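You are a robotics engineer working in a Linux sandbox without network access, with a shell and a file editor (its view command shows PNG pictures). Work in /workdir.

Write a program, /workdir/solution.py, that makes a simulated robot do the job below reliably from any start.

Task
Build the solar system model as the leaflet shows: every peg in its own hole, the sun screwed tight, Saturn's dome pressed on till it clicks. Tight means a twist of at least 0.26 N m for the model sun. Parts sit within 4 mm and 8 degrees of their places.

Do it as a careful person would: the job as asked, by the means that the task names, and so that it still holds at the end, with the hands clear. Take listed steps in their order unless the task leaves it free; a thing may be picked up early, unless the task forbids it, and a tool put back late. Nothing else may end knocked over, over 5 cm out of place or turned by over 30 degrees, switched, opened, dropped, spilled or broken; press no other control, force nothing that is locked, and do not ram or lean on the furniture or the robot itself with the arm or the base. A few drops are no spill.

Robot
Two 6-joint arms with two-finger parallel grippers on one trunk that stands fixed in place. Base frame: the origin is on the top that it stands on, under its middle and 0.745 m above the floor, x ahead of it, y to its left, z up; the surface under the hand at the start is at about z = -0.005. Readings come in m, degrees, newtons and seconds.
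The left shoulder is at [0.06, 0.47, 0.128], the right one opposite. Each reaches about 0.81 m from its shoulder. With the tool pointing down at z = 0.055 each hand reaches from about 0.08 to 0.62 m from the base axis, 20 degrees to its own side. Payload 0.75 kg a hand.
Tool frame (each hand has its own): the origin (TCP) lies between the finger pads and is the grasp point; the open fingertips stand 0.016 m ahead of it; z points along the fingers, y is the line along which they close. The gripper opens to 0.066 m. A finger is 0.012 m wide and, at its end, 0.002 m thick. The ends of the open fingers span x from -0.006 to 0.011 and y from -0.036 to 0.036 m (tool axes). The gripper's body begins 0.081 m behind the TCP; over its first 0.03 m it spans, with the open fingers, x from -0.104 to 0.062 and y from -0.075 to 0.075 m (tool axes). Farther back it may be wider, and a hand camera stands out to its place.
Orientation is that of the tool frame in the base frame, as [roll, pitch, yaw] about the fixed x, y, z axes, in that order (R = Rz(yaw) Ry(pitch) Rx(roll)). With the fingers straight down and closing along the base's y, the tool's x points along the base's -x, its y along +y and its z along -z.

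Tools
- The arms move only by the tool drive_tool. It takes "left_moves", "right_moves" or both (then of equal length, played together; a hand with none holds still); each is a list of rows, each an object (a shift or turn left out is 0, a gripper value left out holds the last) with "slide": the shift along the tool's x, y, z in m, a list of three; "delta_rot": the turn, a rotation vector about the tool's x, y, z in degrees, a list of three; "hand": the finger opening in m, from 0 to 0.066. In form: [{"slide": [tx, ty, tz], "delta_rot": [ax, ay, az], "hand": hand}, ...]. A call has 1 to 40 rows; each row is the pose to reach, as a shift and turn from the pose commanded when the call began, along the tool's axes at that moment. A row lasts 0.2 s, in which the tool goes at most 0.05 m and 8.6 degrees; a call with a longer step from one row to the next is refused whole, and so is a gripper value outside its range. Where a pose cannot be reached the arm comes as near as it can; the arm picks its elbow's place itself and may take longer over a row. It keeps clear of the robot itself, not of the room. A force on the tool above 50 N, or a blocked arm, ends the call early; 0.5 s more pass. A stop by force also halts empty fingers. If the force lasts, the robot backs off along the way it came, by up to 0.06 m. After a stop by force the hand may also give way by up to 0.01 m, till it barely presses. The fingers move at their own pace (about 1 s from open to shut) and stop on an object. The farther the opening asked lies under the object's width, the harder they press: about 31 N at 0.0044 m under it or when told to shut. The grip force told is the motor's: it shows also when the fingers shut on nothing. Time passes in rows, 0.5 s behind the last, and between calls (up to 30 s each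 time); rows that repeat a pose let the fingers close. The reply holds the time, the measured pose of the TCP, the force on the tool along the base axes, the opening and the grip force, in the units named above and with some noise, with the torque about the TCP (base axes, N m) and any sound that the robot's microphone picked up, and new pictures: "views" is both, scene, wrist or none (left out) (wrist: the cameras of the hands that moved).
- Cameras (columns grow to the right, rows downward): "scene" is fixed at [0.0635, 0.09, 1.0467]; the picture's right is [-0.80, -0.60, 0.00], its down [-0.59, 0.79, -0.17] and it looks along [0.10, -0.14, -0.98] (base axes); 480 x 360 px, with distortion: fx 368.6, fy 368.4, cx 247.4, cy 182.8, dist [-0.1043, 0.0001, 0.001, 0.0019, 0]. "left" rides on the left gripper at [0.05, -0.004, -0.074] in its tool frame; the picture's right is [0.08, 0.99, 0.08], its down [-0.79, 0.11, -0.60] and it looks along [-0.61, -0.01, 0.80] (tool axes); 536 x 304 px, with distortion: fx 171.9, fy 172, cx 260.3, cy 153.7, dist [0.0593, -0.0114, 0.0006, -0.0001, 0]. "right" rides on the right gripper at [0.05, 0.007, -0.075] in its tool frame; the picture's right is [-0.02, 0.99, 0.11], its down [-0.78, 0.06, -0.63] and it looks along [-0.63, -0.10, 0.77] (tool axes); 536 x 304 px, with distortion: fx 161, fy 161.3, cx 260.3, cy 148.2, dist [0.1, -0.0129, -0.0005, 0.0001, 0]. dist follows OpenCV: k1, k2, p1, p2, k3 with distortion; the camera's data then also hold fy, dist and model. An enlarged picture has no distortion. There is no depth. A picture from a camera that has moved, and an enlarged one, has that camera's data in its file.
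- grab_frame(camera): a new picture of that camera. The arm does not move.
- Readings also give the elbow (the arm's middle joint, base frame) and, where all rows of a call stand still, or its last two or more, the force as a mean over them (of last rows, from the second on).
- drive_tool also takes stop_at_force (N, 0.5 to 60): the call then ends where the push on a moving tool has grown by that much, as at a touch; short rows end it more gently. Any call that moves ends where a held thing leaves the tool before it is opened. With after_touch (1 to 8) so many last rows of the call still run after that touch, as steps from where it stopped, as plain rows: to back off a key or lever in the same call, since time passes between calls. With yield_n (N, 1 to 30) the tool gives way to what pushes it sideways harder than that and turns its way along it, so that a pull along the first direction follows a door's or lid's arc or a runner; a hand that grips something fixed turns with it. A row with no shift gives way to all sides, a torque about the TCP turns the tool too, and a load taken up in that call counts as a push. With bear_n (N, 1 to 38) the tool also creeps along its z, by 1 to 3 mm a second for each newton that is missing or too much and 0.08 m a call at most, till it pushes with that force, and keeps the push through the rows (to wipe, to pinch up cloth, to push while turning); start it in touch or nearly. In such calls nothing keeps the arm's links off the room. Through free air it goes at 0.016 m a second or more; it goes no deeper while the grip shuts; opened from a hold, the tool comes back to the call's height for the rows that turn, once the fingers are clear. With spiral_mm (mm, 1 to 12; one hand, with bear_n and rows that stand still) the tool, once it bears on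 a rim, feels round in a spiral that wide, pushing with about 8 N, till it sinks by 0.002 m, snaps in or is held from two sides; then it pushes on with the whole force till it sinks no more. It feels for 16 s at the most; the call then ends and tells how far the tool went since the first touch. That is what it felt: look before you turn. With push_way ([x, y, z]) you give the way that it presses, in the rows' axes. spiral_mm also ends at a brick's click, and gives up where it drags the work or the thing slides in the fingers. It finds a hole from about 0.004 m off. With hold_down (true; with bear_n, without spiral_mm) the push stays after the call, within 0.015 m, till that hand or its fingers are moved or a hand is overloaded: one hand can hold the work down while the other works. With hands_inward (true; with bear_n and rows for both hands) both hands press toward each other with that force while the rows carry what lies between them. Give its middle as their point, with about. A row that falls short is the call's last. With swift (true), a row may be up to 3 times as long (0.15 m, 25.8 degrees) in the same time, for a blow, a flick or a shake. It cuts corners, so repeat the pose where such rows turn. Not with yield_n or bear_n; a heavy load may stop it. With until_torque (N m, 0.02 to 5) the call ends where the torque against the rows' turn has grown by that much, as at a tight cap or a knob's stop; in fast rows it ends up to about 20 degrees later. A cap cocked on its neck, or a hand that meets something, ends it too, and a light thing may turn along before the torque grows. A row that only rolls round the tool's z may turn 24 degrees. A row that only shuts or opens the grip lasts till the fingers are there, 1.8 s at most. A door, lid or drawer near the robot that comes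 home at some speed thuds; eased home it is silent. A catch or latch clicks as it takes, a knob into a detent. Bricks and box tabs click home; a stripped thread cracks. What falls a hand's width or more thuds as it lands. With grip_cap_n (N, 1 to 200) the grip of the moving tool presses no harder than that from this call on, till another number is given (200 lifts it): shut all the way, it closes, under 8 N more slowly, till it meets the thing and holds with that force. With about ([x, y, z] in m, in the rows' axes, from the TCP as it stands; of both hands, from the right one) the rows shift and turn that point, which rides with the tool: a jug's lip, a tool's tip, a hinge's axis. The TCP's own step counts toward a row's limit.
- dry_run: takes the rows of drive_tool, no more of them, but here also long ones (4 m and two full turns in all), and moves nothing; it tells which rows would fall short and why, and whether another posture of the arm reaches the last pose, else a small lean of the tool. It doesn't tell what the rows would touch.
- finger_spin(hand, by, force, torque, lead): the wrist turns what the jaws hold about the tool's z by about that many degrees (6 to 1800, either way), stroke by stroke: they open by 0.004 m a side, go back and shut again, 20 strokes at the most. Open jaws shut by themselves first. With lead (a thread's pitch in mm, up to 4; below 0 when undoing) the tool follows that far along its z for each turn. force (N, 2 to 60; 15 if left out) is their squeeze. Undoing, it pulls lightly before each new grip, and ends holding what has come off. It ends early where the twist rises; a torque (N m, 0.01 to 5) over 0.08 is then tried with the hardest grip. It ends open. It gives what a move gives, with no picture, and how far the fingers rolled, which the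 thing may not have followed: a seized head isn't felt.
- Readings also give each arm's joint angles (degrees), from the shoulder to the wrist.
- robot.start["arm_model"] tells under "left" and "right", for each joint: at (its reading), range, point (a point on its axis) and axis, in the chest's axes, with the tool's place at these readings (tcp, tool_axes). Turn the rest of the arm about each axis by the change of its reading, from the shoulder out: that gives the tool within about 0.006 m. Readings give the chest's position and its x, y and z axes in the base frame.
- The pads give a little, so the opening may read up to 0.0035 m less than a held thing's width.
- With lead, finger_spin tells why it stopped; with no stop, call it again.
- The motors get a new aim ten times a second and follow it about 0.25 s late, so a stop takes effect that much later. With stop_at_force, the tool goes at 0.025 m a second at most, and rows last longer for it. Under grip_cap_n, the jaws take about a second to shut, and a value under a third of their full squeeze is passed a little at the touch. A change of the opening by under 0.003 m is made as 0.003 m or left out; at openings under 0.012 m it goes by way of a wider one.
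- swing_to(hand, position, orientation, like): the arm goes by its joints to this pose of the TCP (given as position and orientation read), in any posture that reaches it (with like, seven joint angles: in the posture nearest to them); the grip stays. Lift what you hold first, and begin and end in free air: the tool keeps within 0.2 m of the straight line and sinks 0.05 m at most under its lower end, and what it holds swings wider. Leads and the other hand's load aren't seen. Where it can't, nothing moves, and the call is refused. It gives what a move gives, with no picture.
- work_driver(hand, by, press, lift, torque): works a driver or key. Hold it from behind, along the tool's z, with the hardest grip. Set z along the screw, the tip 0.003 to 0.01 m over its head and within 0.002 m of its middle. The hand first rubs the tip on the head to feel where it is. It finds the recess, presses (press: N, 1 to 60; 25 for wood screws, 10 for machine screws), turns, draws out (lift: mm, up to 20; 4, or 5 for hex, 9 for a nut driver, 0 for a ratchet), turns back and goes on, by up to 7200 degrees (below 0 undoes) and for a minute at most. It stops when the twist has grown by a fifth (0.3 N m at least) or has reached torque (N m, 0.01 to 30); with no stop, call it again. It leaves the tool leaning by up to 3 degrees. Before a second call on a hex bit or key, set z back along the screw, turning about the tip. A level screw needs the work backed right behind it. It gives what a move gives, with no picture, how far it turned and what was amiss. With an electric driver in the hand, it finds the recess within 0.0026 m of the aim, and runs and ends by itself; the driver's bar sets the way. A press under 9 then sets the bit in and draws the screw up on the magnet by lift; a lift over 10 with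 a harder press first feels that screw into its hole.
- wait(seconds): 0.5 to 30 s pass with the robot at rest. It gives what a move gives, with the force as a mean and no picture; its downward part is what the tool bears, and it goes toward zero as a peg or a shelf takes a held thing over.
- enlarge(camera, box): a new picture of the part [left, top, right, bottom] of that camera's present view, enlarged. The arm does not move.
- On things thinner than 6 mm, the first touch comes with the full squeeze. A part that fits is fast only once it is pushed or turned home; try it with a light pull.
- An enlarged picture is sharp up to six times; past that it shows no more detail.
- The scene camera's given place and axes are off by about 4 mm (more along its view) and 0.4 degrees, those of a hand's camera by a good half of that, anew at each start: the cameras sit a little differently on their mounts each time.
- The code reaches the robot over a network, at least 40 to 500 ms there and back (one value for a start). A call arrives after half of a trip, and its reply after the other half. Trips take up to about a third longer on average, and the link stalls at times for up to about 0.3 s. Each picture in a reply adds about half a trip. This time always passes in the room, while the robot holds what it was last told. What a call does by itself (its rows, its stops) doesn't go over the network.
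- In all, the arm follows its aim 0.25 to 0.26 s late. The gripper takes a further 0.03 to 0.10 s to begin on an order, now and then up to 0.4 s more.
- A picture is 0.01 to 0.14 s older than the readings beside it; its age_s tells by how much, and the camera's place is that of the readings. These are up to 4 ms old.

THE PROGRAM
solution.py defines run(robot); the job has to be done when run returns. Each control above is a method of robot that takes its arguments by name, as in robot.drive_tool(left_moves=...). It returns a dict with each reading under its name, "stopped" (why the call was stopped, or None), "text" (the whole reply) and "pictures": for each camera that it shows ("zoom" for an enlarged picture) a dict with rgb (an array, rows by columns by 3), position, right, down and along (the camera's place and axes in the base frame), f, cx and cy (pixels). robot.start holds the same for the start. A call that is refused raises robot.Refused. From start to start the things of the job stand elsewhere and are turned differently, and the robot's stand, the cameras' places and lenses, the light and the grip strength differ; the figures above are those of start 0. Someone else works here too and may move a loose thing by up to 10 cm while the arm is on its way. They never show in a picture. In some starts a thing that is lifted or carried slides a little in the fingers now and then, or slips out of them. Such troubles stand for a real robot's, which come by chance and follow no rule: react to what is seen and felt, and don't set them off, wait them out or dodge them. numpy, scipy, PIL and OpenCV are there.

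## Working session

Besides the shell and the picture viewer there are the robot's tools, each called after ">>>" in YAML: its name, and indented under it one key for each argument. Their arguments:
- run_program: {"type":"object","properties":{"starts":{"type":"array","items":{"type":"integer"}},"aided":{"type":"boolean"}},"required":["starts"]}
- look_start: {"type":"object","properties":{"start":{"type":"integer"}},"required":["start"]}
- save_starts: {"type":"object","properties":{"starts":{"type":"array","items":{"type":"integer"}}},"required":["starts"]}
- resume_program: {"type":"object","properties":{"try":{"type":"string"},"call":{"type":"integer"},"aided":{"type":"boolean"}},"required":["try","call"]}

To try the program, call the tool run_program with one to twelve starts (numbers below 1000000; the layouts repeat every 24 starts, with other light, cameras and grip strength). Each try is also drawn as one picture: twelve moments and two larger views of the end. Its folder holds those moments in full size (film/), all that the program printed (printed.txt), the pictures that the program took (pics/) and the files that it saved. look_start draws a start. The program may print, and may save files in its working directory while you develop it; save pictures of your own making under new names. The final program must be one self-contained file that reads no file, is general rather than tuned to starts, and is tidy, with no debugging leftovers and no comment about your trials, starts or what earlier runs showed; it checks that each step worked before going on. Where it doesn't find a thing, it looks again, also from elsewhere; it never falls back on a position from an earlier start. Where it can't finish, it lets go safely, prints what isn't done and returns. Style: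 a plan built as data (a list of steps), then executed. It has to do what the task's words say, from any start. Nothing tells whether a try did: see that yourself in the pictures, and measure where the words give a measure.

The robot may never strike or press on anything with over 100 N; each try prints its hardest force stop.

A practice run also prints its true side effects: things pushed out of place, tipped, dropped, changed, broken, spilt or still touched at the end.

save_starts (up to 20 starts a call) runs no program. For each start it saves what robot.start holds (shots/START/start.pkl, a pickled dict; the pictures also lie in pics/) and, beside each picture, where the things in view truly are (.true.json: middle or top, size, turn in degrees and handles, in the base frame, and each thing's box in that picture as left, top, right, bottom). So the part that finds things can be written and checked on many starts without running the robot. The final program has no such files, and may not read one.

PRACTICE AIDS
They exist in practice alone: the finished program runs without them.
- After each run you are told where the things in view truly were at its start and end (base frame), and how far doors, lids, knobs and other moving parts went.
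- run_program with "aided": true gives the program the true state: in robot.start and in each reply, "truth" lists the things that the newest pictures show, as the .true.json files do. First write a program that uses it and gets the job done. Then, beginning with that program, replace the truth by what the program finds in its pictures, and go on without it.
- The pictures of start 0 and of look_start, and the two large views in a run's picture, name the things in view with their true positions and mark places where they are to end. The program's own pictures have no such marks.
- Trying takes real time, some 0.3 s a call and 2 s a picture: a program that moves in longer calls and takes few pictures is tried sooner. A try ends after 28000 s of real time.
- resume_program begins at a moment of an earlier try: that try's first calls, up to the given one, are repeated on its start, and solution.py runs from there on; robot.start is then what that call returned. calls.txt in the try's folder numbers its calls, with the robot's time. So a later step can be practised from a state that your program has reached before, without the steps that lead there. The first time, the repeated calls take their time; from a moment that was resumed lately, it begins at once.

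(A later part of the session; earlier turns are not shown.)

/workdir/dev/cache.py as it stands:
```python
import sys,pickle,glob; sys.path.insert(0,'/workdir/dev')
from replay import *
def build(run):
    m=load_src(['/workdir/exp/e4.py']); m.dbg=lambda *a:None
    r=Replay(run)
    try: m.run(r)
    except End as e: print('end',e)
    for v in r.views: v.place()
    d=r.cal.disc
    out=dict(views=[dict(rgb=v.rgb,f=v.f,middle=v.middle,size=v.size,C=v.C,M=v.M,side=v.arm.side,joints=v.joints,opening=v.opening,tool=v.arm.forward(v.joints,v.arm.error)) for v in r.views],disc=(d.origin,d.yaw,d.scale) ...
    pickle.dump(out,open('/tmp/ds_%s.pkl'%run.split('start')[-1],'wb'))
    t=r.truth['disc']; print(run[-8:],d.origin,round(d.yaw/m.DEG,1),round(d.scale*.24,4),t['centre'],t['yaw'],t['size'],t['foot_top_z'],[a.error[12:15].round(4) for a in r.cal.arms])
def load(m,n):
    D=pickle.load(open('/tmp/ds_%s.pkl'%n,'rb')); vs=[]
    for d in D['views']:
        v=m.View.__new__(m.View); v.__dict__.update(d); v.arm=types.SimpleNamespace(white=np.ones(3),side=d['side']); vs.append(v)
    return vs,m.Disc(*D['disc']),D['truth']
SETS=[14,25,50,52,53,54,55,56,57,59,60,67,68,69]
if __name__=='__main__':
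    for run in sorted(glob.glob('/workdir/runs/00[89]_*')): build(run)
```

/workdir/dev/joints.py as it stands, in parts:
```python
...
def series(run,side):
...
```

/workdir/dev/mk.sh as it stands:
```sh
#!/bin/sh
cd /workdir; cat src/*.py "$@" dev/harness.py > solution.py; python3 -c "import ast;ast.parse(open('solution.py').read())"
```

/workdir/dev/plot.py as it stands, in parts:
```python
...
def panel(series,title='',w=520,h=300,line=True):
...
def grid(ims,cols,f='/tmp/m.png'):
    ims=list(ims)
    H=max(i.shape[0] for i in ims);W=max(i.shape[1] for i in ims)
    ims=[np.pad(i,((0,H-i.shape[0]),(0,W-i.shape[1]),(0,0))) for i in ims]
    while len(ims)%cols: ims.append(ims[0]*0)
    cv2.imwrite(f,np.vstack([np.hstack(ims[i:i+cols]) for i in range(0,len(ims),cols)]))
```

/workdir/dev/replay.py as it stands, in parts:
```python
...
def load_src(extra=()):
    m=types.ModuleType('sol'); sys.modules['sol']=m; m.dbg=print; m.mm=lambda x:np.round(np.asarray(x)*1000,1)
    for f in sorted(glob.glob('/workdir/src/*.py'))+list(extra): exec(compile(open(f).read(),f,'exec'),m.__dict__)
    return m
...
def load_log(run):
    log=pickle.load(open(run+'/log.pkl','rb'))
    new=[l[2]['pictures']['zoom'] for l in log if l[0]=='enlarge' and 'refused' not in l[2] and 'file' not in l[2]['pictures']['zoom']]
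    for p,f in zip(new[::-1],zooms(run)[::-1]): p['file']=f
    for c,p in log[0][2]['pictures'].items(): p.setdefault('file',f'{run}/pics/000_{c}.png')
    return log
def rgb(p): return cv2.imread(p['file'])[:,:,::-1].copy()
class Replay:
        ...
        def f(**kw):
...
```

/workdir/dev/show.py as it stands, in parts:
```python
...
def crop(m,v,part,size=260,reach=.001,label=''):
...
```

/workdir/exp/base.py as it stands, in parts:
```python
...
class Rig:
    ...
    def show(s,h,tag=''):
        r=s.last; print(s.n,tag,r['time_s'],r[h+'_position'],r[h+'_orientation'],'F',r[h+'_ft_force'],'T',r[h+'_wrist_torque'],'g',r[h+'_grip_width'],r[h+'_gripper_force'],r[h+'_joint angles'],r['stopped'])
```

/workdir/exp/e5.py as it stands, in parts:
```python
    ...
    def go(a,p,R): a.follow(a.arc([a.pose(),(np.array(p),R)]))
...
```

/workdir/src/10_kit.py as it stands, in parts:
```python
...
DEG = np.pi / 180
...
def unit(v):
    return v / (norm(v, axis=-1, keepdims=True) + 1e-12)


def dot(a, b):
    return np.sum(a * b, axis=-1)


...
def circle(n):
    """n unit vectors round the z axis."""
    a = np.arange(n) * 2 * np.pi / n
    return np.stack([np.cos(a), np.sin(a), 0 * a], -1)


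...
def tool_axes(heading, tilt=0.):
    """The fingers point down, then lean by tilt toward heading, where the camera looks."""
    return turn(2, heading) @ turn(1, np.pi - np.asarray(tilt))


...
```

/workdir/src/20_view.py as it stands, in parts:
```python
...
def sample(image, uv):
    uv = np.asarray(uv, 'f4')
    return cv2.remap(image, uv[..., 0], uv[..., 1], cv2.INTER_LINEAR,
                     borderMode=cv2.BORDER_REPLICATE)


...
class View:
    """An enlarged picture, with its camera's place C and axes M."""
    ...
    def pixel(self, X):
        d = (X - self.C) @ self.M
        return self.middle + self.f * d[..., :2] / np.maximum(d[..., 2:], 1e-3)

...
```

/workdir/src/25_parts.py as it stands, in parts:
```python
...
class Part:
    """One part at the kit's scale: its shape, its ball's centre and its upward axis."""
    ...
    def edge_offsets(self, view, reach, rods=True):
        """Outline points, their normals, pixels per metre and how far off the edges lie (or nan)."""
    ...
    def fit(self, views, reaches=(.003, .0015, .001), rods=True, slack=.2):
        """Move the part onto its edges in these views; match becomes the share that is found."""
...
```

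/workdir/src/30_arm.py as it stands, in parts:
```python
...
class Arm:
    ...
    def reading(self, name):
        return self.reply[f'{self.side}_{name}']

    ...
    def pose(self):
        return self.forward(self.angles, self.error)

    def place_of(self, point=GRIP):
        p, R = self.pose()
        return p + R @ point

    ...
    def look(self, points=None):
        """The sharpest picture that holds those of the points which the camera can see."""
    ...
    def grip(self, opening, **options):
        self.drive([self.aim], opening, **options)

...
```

View /tmp/m.png

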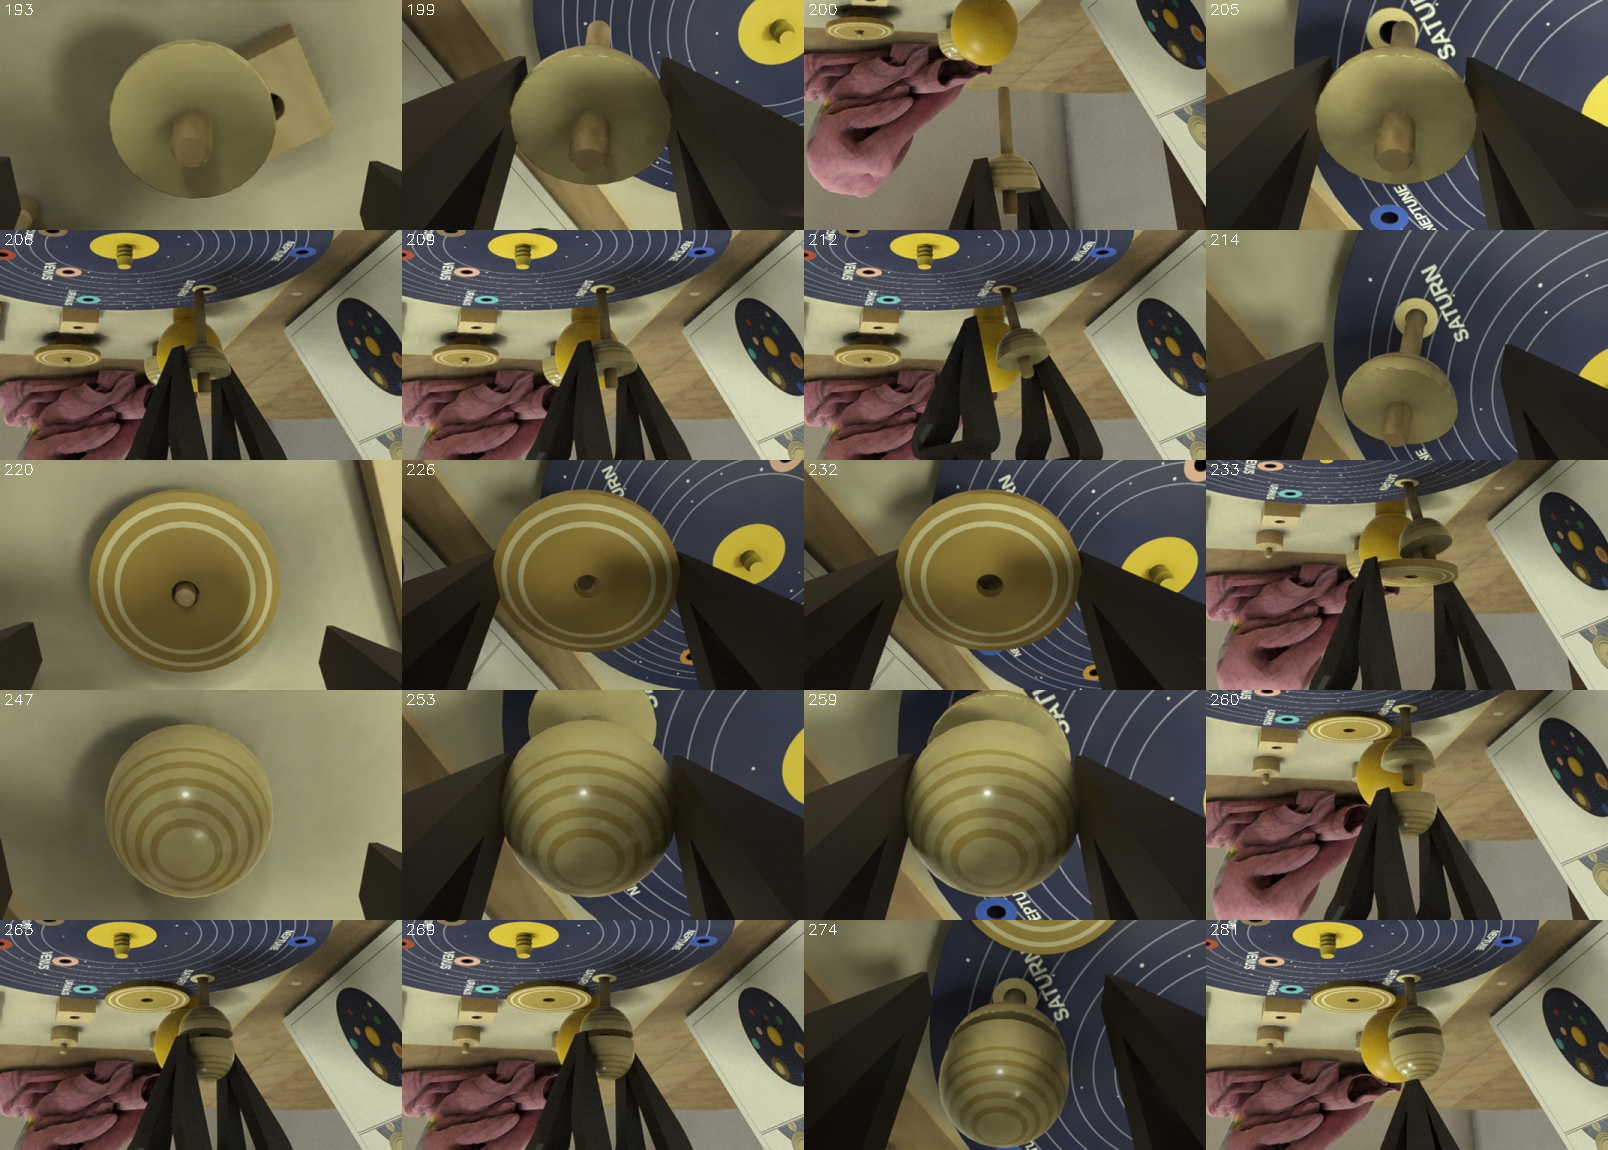

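```bash
cd /workdir && cat > exp/lag.py <<'E'
import sys; sys.path.insert(0,'/workdir/dev')
from joints import *; import plot
D=[]
for run,side,bad in (('011','right',range(218,999)),('013','right',[206,208,216,217,225,226,234,235,243,244,252,253,261,262]+list(range(270,300))),('015','right',[207,208,210,211,234,235,237,238,262,264,266,268,270,271]+list(range(282,300)))):
    S=series(run,side); D.append(np.array([np.r_[q-q0,c-q,q] for (i0,c0,q0,_,_),(i,c,q,F,T) in zip(S,S[1:]) if i>188 and i not in bad]))
ims=[plot.panel([(np.arcsinh(d[:,j]*2),d[:,6+j]) for d in D],f'joint {j}: u vs asinh(2dq)',line=False) for j in range(6)]
plot.grid(ims,3)
E
python3 exp/lag.py
```

```text
(no output)
```

View /tmp/m.png

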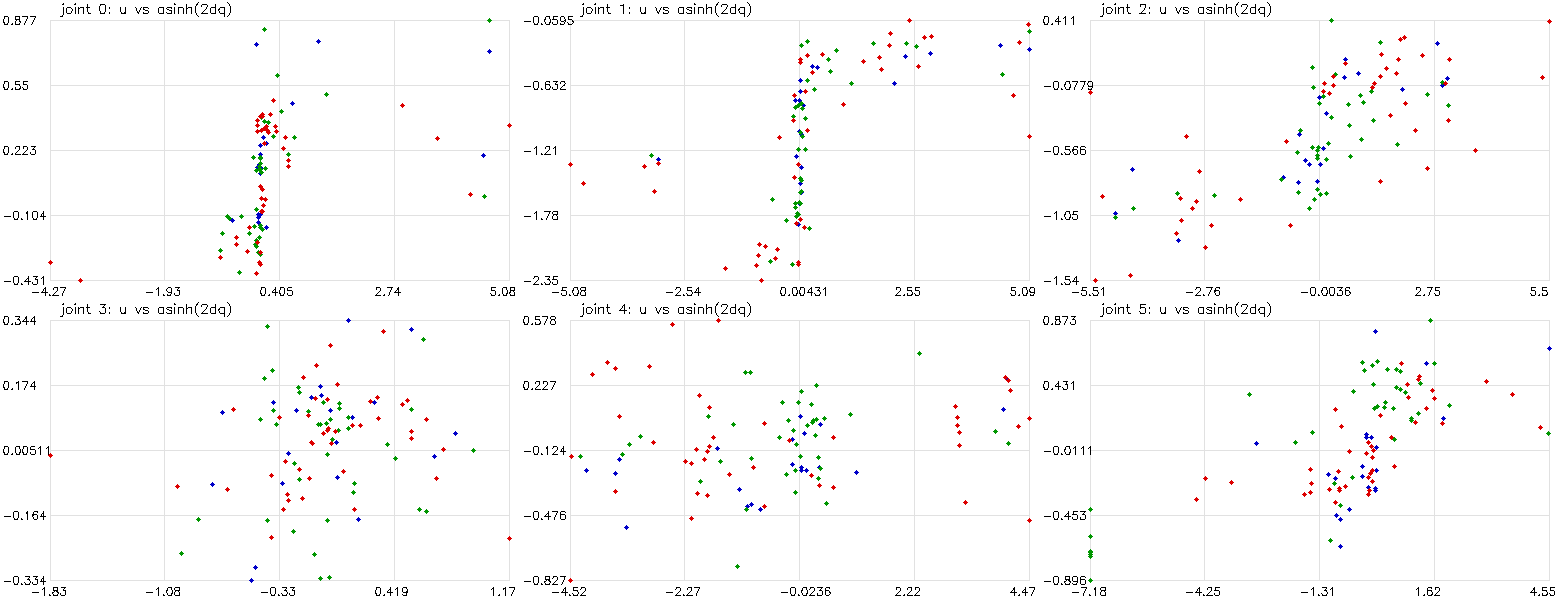

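```bash
cd /workdir && cat > dev/views.py <<'E'
import sys; sys.path.insert(0,'/workdir/dev')
from replay import *
m=load_src(['/workdir/exp/e4.py']); m.dbg=lambda *a:None
def views_of(run):
    r=Replay(glob.glob('/workdir/runs/'+run+'*')[0]); m.run(r); arms={a.side:a for a in r.cal.arms}; V={}; last=r.start
    for i,(name,kw,rep) in enumerate(r.log):
        if name=='enlarge' and i>186:
            a=arms[kw['camera']]; a.opening=last[a.side+'_grip_width']+.002; p=rep['pictures']['zoom']; V[i]=m.View(dict(p,rgb=rgb(p)),a)
        elif name=='drive_tool': last=rep
    return V,r.cal.disc
def rect(v,c,ex,ey,h,n=500):
    g=np.linspace(-h,h,n); im=m.sample(v.rgb,v.pixel(c+g[None,:,None]*ex+g[:,None,None]*ey))[:,:,::-1].copy(); return im
E
cat > exp/sh1.py <<'E'
import sys; sys.path.insert(0,'/workdir/dev')
from views import *; import plot,show
V,disc=views_of('015'); s=disc.scale; print(s); ims=[]
def loc(i,l): p,R=V[i].tool; return p+R@np.array(l)/1000,-R[:,2]
def side(v,c,ax,h):
    ex=m.unit(np.cross(c-v.C,ax)); im=rect(v,c,ex,-ax,h*s); im=np.clip(im*1.8,0,255).astype('u1')
    for t in np.arange(-h,h+1e-6,.005): k=int(round((t/h+1)/2*499)); cv2.line(im,(k,0),(k,8),(255,255,255)); cv2.line(im,(0,k),(8,k),(255,255,255)); im[k,::5]=255; im[::5,k]=255
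    return im
# dome
p=m.Part('dome',s,*loc(259,[.8,-.3,9.4])).fit([V[259],V[260]],(.001,.0006),slack=.001); ims+=[side(V[260],p.centre,p.axis,.025),show.crop(m,V[259],p,500,.0006)]
p=m.Part('bowl',s,*loc(199,[-.6,-.1,2.8])).fit([V[199],V[200]],(.001,.0006)); ims+=[side(V[200],p.centre,p.axis,.025),show.crop(m,V[199],p,500,.0006)]
# ring
c,ax=loc(226,[.5,0,12]); R=V[226].tool[1]; im=rect(V[226],c+.002*s*ax,R[:,0],R[:,1],.03*s); ims.append(im)
g=im[:,:,0].astype(float); 
from scipy.optimize import least_squares
ys,xs=np.nonzero((g>cv2.medianBlur(im[:,:,0],41)+18.)&(im[:,:,2]>110)); P=(np.c_[xs,ys]-249.5)/249.5*30; r=np.hypot(*P.T)
for lo,hi in((19,23.3),(23.6,27)):
    Q=P[(r>lo)&(r<hi)]; f=least_squares(lambda x:np.hypot(*(Q-x[:2]).T)-x[2],[0,0,lo+2],loss='cauchy'); print(f.x,np.percentile(f.fun,[2,98]))
V2,d2=views_of('010'); s=d2.scale; V=V2
p=m.Part('mars',s,*loc(200,[3.5,.3,4.3])).fit([V[200],V[201]],(.001,.0006)); ims+=[side(V[201],p.foot,p.axis,.010),show.crop(m,V[200],p,500,.0006)]
for i in(200,201):
    X,N,z,e=p.edge_offsets(V[i],.0006); h=(X-p.centre)@p.axis; out=np.sign(m.dot(N,X-p.centre-np.clip(h,-p.length+.004,0)[:,None]*p.axis*(np.linalg.norm(X-p.centre,axis=1)>p.radius+1e-4)[:,None])); d=e/z*out*1000
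    ball=abs(np.linalg.norm(X-p.centre,axis=1)-p.radius)<1e-5; tip=h<-p.length+1e-5
    print('ball',np.nanmedian(d[ball]),'stem',np.nanmedian(d[~ball&~tip]),'tip',d[tip].round(2))
V,d2=views_of('011'); s=d2.scale
p=m.Part('sun',s,*loc(212,[0,0,2.2])).fit([V[212],V[213]],(.001,.0006),slack=.001); ims+=[side(V[213],p.foot,p.axis,.025)]
plot.grid([cv2.resize(i,(400,400),interpolation=cv2.INTER_AREA) for i in ims],4)
E
python3 exp/sh1.py
```

```text
0.9661524143050166
[-0.288   0.1191 20.9432] [-0.8492  0.8174]
[-0.4427  0.1624 26.0901] [-0.8424  0.836 ]
ball -0.0049635061446537615 stem 0.08644500675084216 tip [ 0.14  0.06 -0.04 -0.03 -0.03 -0.05 -0.04  0.01  0.07]
ball -0.1011169152106054 stem 0.024673472212772954 tip [ 0.14 -0.2  -0.48 -0.24 -0.21 -0.17 -0.66   nan  0.76]
```

View /tmp/m.png

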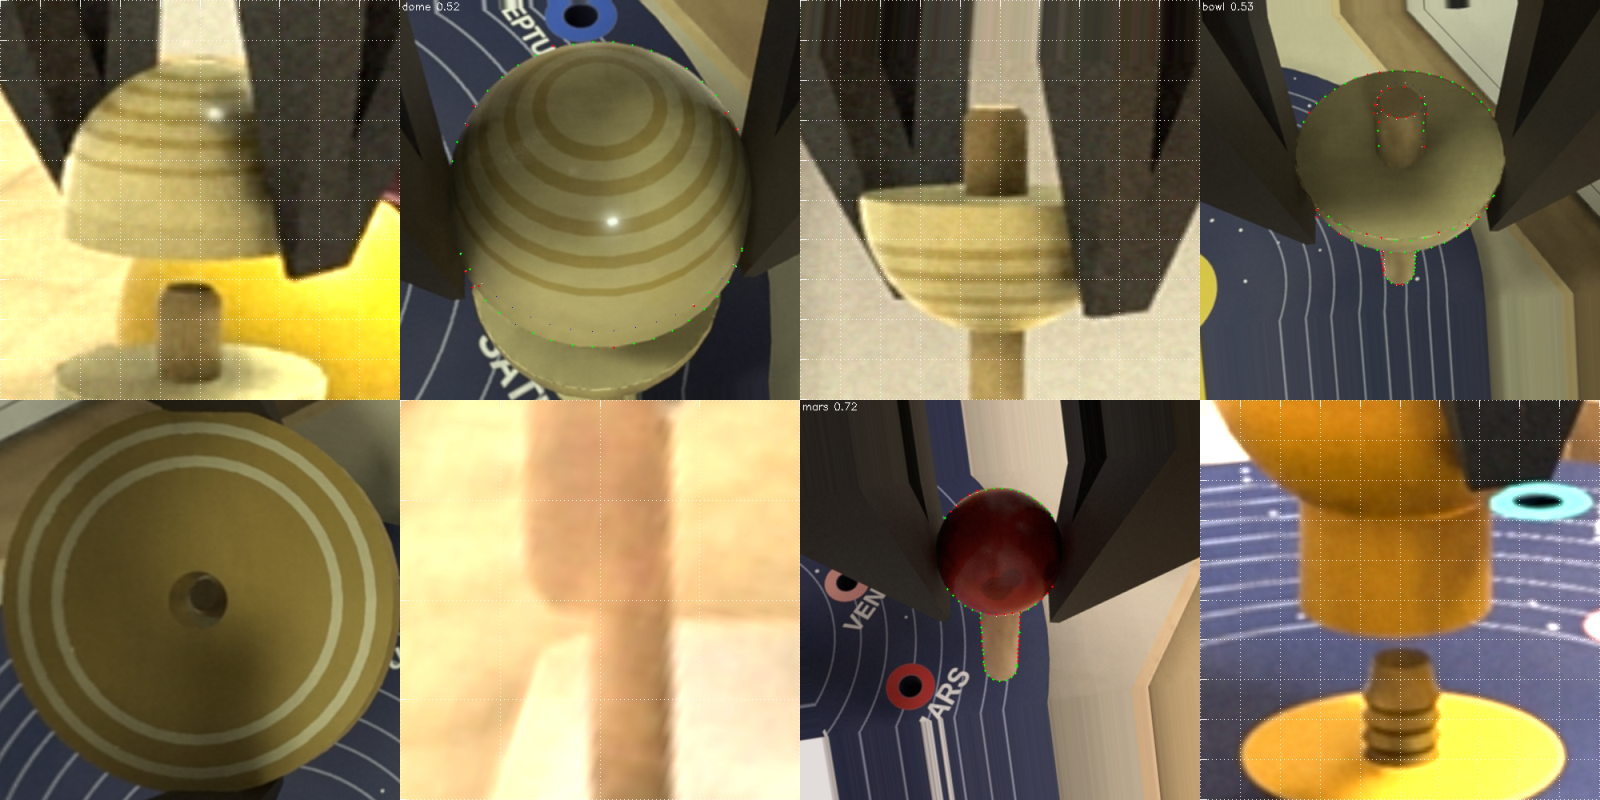

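```bash
cd /workdir && python3 - <<'E'
import sys,json,glob; sys.path.insert(0,'/workdir/dev')
from cache import *
TT=[pickle.load(open('/tmp/ds_%s.pkl'%n,'rb'))['truth'] for n in SETS]
for n in list(range(28))+[48,49]:
    T={}
    for f in glob.glob(f'shots/{n}/pics/*.true.json'):
        for t in json.load(open(f))['things']: T[t['name'].split()[-1]]=t
    TT.append(T)
pickle.dump(dict(zip(SETS+[1000+k for k in list(range(28))+[48,49]],TT)),open('/workdir/dev/truths.pkl','wb'))
for k in TT[0]:
    a=np.array([np.array(T[k]['size'])/T['board']['size'][0]*660 for T in TT if k in T and 'size' in T[k]])
    if len(a): print(k,a.mean(0).round(1),a.std(0).round(2))
print([ (n,T['ring']['size'][0],round(T['ring']['size'][0]/T['board']['size'][0]*660,1)) for n,T in zip(SETS,TT)])
print(np.array([[ (T[k]['foot_top_z'][0]-T['disc']['foot_top_z'][0])/T['board']['size'][0]*660 for k in('ring','dome')] for T in TT if 'ring' in T and 'dome' in T]).mean(0))
E
```

```text
mercury [16.  16.  52.9] [0.3 0.3 0.3]
venus [21.9 21.9 57.5] [0.27 0.27 0.28]
earth [24.  24.  59.3] [0.26 0.26 0.24]
mars [19.  19.  55.2] [0.3  0.3  0.21]
jupiter [42.  42.  73.6] [0.29 0.29 0.3 ]
bowl [34.  34.  61.3] [0.31 0.31 0.28]
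uranus [30.  30.  63.9] [0.25 0.25 0.29]
neptune [29.  29.  63.2] [0.24 0.24 0.33]
moon [13.9 13.9 51.1] [0.31 0.31 0.25]
ring [56.1 56.1  4.2] [0.27 0.27 0.1 ]
sun [50.  50.  60.9] [0.23 0.23 0.37]
dome [32.5 34.  20.9] [0.32 0.31 0.28]
disc [240.  240.   32.1] [0.3  0.3  0.27]
board [660. 280.  26.] [0.   0.29 0.26]
leaflet [437.1 200.8 275.8] [10.13  4.66  6.39]
[(14, 0.055, 56.4), (25, 0.052, 56.3), (50, 0.056, 56.2), (52, 0.054, 56.3), (53, 0.053, 56.4), (54, 0.054, 55.5), (55, 0.056, 56.4), (56, 0.054, 56.3), (57, 0.053, 55.5), (59, 0.054, 55.8), (60, 0.054, 56.2), (67, 0.054, 56.1), (68, 0.052, 56.1), (69, 0.056, 56.0)]
[11.8638 13.945 ]
```

```bash
cd /workdir && cat > exp/x7.py <<'E'
NAMES=[]
def experiment(robot,b,a,disc,parts):
    go(b,[.33,.27,.16],tool_axes(-90*DEG,35*DEG))
    for h,w in ((0,.066),(90,.066),(90,.02),(180,.02)):
        go(a,[.33,-.08,.11],tool_axes(h*DEG)); a.grip(w)
        b.look(a.place_of()+[0,0,.09]+.13*np.r_[np.eye(3),-np.eye(3)])
E
echo "009_start59 186" > dev/resume.txt; dev/mk.sh exp/e4.py exp/e5.py exp/x7.py
cat > exp/sh2.py <<'E'
import sys; sys.path.insert(0,'/workdir/dev')
from views import *; import plot
V,disc=views_of('016'); log=load_log(glob.glob('/workdir/runs/016*')[0]); ims=[]
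r=Replay(glob.glob('/workdir/runs/016*')[0]); m.run(r); a=r.cal.arms[1]
for i,v in V.items():
    a.reply=log[i-1][2]; p,R=a.pose(); ex=R[:,0] if abs(R[0,0])>.7 else R[:,1]; c=p-.1*R[:,2]
    im=rect(v,c,ex,R[:,2],.14,700); im=(255*(im/255.)**.5).astype('u1')
    for k in range(0,700,50): im[k,::4]=(0,255,255) if k==600 else 255; im[::4,k]=(0,255,255) if k==350 else 255
    if hasattr(m,'hand_balls'):
        B=m.hand_balls(a.reading('grip_width')); n=np.cross(ex,R[:,2])
        for b in B:
            X=p+R@b[:3]; t=((c-v.C)@n)/((X-v.C)@n); Y=v.C+t*(X-v.C)-c; cv2.circle(im,(int(350+Y@ex*2500),int(350+Y@R[:,2]*2500)),int(b[3]*t*2500),(0,0,255),1)
    ims.append(im)
plot.grid(ims,2)
E
```

```text
(no output)
```

>>> resume_program:
  try: "009_start59"
  call: 186
  aided: true

```text
start 59: the program ran to its end; ended at 142 s after 15 calls; force stops 0; side effects: none; picture: runs/016_start59/film.png
truly, at the start (base frame, m): model mercury middle [0.227, -0.198, 0.031], turned 63.0 degrees; model venus middle [0.346, 0.325, 0.033], turned -60.0 degrees; model earth middle [0.153, 0.023, 0.028], turned -14.0 degrees; model mars middle [0.45, 0.346, 0.026], turned -82.0 degrees; model jupiter middle [0.454, 0.219, 0.041], turned -141.0 degrees; saturn bowl middle [0.332, -0.179, 0.035], turned 57.0 degrees; model uranus middle [0.317, 0.203, 0.036], turned 170.0 degrees; model neptune middle [0.396, 0.311, 0.036], turned 64.0 degrees; model moon middle [0.153, -0.05, 0.024], turned -128.0 degrees; saturn ring middle [0.318, -0.238, 0.019], turned 88.0 degrees; model sun middle [0.403, -0.137, 0.035], turned -59.0 degrees; saturn dome middle [0.4, -0.242, 0.029], turned -93.0 degrees; orbit disc middle [0.337, 0.023, 0.021], turned -93.0 degrees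; cream work board middle [0.337, 0.023, 0.012], turned -93.0 degrees; solar system leaflet middle [0.601, 0.009, 0.132], turned -93.0 degrees; pink t-shirt middle [0.342, -0.453, 0.031], its own corners (two of the hem, then the upper outer ends) [[0.343, -0.532, 0.001], [0.338, -0.459, 0.001], [0.443, -0.409, 0.0], [0.263, -0.503, 0.0]], the middle of its top edge [0.369, -0.37, 0.004], 20% lying open
truly, at the end (base frame, m): model mercury middle [0.227, -0.198, 0.031], turned 63.0 degrees; model venus middle [0.346, 0.325, 0.033], turned -60.0 degrees; model earth middle [0.153, 0.023, 0.028], turned -14.0 degrees; model mars middle [0.45, 0.346, 0.026], turned -82.0 degrees; model jupiter middle [0.454, 0.219, 0.041], turned -141.0 degrees; saturn bowl middle [0.332, -0.179, 0.035], turned 57.0 degrees; model uranus middle [0.317, 0.203, 0.036], turned 170.0 degrees; model neptune middle [0.396, 0.311, 0.036], turned 64.0 degrees; model moon middle [0.153, -0.05, 0.024], turned -128.0 degrees; saturn ring middle [0.318, -0.238, 0.019], turned 88.0 degrees; model sun middle [0.403, -0.137, 0.035], turned -59.0 degrees; saturn dome middle [0.4, -0.242, 0.029], turned -93.0 degrees; orbit disc middle [0.337, 0.023, 0.021], turned -93.0 degrees; cream work board middle [0.337, 0.023, 0.012], turned -93.0 degrees; solar system leaflet middle [0.601, 0.009, 0.132], turned -93.0 degrees; pink t-shirt middle [0.342, -0.453, 0.031], its own corners (two of the hem, then the upper outer ends) [[0.343, -0.532, 0.001], [0.338, -0.459, 0.001], [0.443, -0.409, 0.0], [0.263, -0.503, 0.0]], the middle of its top edge [0.369, -0.37, 0.004], 20% lying open
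```

```bash
cd /workdir && python3 exp/sh2.py
```

```text
(no output)
```

View /tmp/m.png

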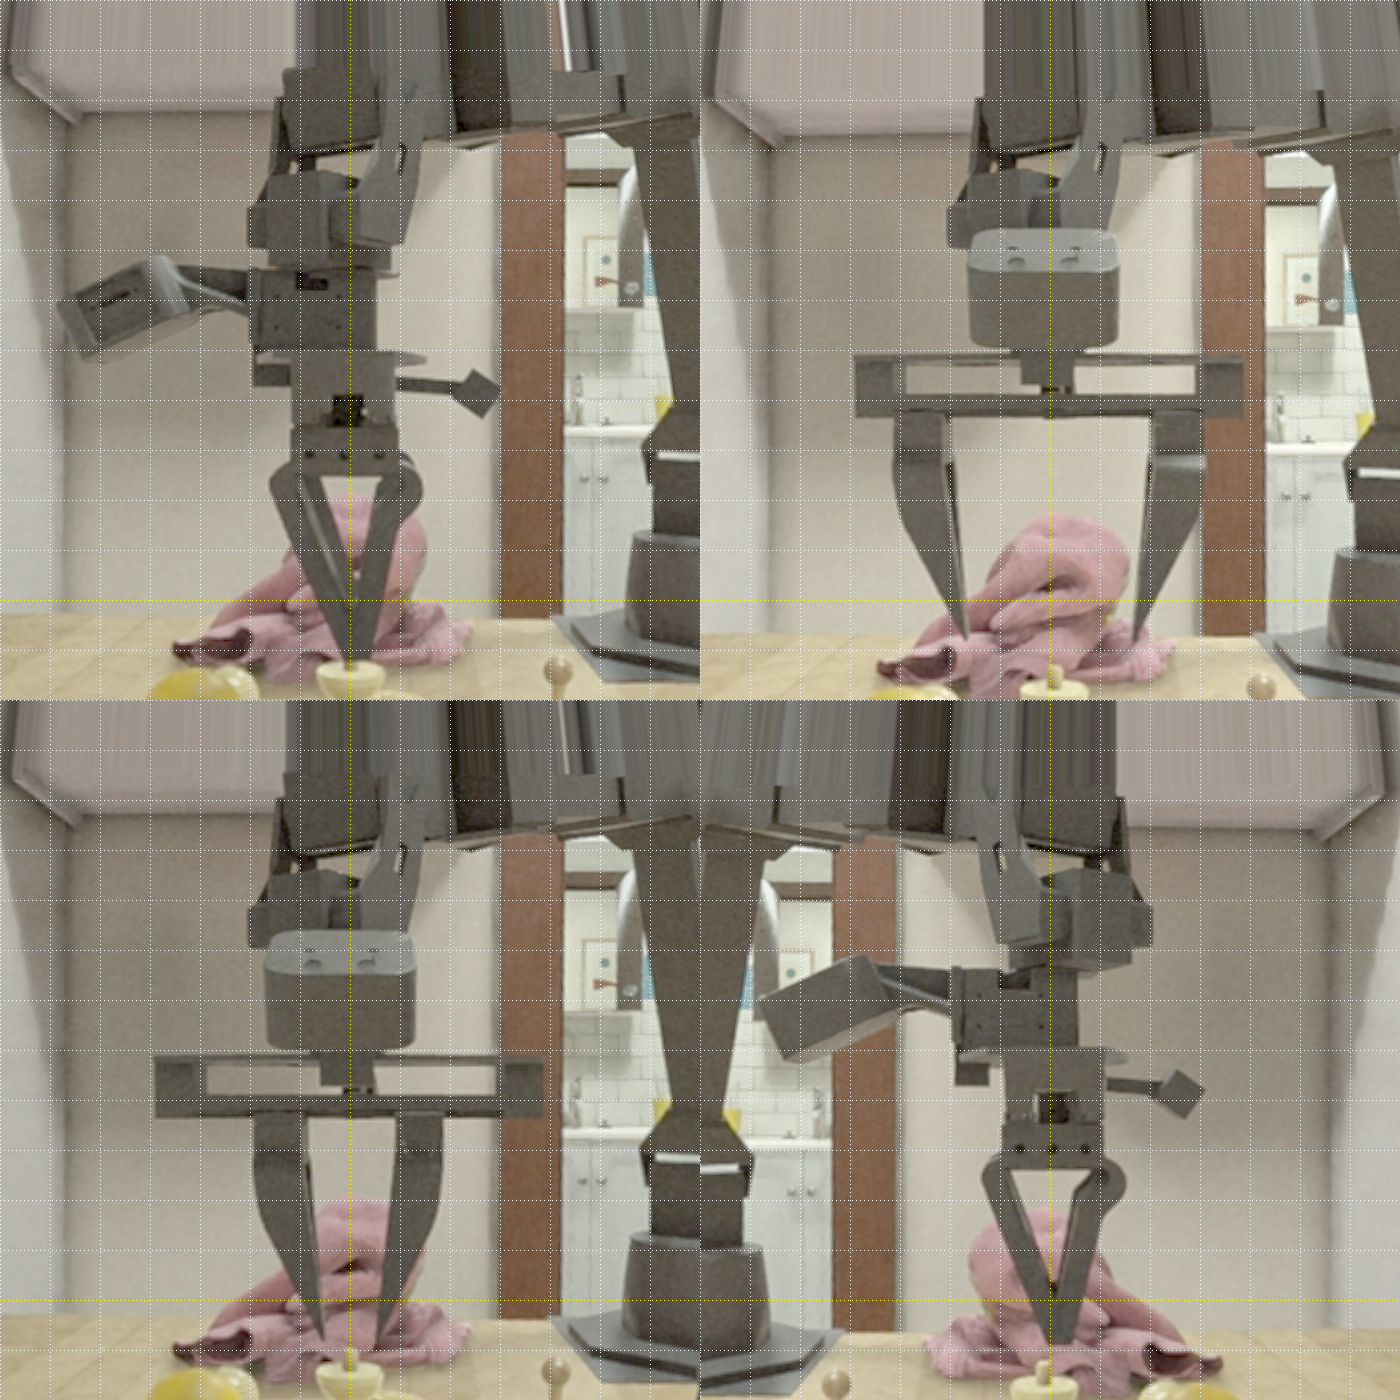

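```bash
cd /workdir && ls && wc -l src/* dev/*.py exp/*.py && cat src/10_kit.py
```

```text
dev
exp
mont.py
pics
runs
shots
solution.py
src
start0
summ.py
tile.py
  130 src/10_kit.py
  210 src/20_view.py
  222 src/25_parts.py
  247 src/30_arm.py
   20 dev/cache.py
   44 dev/harness.py
   23 dev/joints.py
   22 dev/plot.py
   35 dev/replay.py
   12 dev/show.py
   12 dev/views.py
   10 dev/z.py
   23 exp/an1.py
   19 exp/an2.py
   17 exp/an3.py
   55 exp/an4.py
   10 exp/an5.py
   53 exp/base.py
   16 exp/crop.py
   17 exp/det1.py
   12 exp/det2.py
   11 exp/det3.py
   19 exp/e1.py
   39 exp/e2.py
   28 exp/e3.py
   27 exp/e4.py
   42 exp/e5.py
   15 exp/fing.py
   27 exp/kin.py
    7 exp/lag.py
   12 exp/map.py
   22 exp/plot.py
   27 exp/sh1.py
   14 exp/sh2.py
   14 exp/stiff.py
   89 exp/vis.py
   24 exp/x1.py
   17 exp/x2.py
   28 exp/x3.py
   24 exp/x4.py
   30 exp/x5.py
   27 exp/x6.py
    6 exp/x7.py
 1758 total
"""Build the solar system model with two arms and their hand cameras.

The printed orbit disc is the reference for everything: each picture of it locates the
camera, and those pictures calibrate both arms.  The loose parts are found by their outlines
in many pictures.  PLAN lists the leaflet's steps; each one is carried out, checked by
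camera or by feel, and tried again if need be.  Lengths are in metres, angles in radians.
"""
import itertools
from collections import namedtuple
from functools import cached_property

import cv2
import numpy as np
from numpy.linalg import norm
from scipy.optimize import linear_sum_assignment
from scipy.spatial.transform import Rotation

DEG = np.pi / 180
UP = np.array([0., 0., 1.])


# ------------------------------------------------------------------ geometry

def unit(v):
    return v / (norm(v, axis=-1, keepdims=True) + 1e-12)


def dot(a, b):
    return np.sum(a * b, axis=-1)


def flat(v):
    return v * [1, 1, 0]


def angle_between(a, b):
    return np.arccos(np.clip(dot(unit(a), unit(b)), -1, 1))


def polar(radius, degrees):
    return radius * np.array([np.cos(degrees * DEG), np.sin(degrees * DEG), 0.])


def circle(n):
    """n unit vectors round the z axis."""
    a = np.arange(n) * 2 * np.pi / n
    return np.stack([np.cos(a), np.sin(a), 0 * a], -1)


def turn(axis, angle):
    """Rotation matrices about coordinate axis 0, 1 or 2."""
    angle = np.asarray(angle, float)
    i, j = (axis + 1) % 3, (axis + 2) % 3
    R = np.zeros(angle.shape + (3, 3))
    R[..., axis, axis] = 1
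    R[..., i, i] = R[..., j, j] = np.cos(angle)
    R[..., j, i], R[..., i, j] = np.sin(angle), -np.sin(angle)
    return R


def rot(vector):
    return Rotation.from_rotvec(vector).as_matrix()


def rotvec(R):
    return Rotation.from_matrix(R).as_rotvec()


def inv(R):
    return np.swapaxes(R, -1, -2)


def tip_over(a, b):
    """The smallest rotation that takes direction a to direction b."""
    return rot(unit(np.cross(a, b)) * angle_between(a, b)[..., None])


def tool_axes(heading, tilt=0.):
    """The fingers point down, then lean by tilt toward heading, where the camera looks."""
    return turn(2, heading) @ turn(1, np.pi - np.asarray(tilt))


def robust_step(J, error, prior, floor, start):
    """Solve J x = error, ignoring outliers; prior is each unknown's expected size."""
    x, scale = np.zeros(J.shape[1]), start
    for _ in range(10):
        left = error - J @ x
        scale = max(floor, min(scale, 3 * np.median(abs(left))))
        weighted = J.T / (1 + (left / scale) ** 2) ** 2
        H = weighted @ J + np.diag((floor / np.asarray(prior)) ** 2)
        x = np.linalg.solve(H, weighted @ error)
    return x, error - J @ x, H


# ------------------------------------------------------------------ the kit
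# Its proportions; the common scale is measured.  Places are in the disc's frame: the origin
# is the middle of its face and the lettering reads along x.

DISC_RADIUS, BOARD_HALF = .12, np.array([.33, .14])
BOARD_LEVEL, TABLE_LEVEL = -.02, -.026
ORBITS = [.0459, .0549, .06395, .07395, .083, .091, .09905, .106]
SPOT_RADIUS, MARK_RADIUS, HOLE_RADIUS = .0202, .0082, .0039
HOLES = {'mercury': polar(.046, 250), 'venus': polar(.055, 330), 'earth': polar(.064, 200),
         'mars': polar(.074, 290), 'jupiter': polar(.0832, 140), 'bowl': polar(.091, 45),
         'uranus': polar(.099, 355), 'neptune': polar(.1061, 95), 'moon': polar(.0931, 218.95)}
PEG_RADIUS = .0035

# A part is a ball, of which the span between two heights exists, and rods (radius, bottom,
# top) on one axis.  Heights count from the ball's centre; stand is the height of its stand.
Shape = namedtuple('Shape', 'radius span rods stand colour')


def planet(radius, colour):
    return Shape(radius, (-radius, radius), [(PEG_RADIUS, -.04 - .6 * radius, 0)], 0, colour)


SHAPES = {
    'sun': Shape(.025, (-.025, .025), [(.011, -.036, -.02)], 0, (215, 160, 25)),
    'mercury': planet(.008, (130, 100, 85)),
    'venus': planet(.011, (215, 155, 150)),
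    'earth': planet(.012, (55, 140, 65)),
    'moon': planet(.007, (195, 195, 195)),
    'mars': planet(.0095, (185, 35, 45)),
    'jupiter': planet(.021, (205, 135, 75)),
    'uranus': planet(.015, (75, 175, 160)),
    'neptune': planet(.0145, (50, 105, 190)),
    'bowl': Shape(.017, (-.017, 0), [(PEG_RADIUS, -.0502, .0114), (.017, 0, 0)], 0, (195, 180, 130)),
    'ring': Shape(.028, (0, 0), [(.028, -.002, .002)], .012, (175, 135, 60)),
    'dome': Shape(.017, (0, .017), [(.017, -.004, 0)], .014, (195, 175, 125)),
}
```

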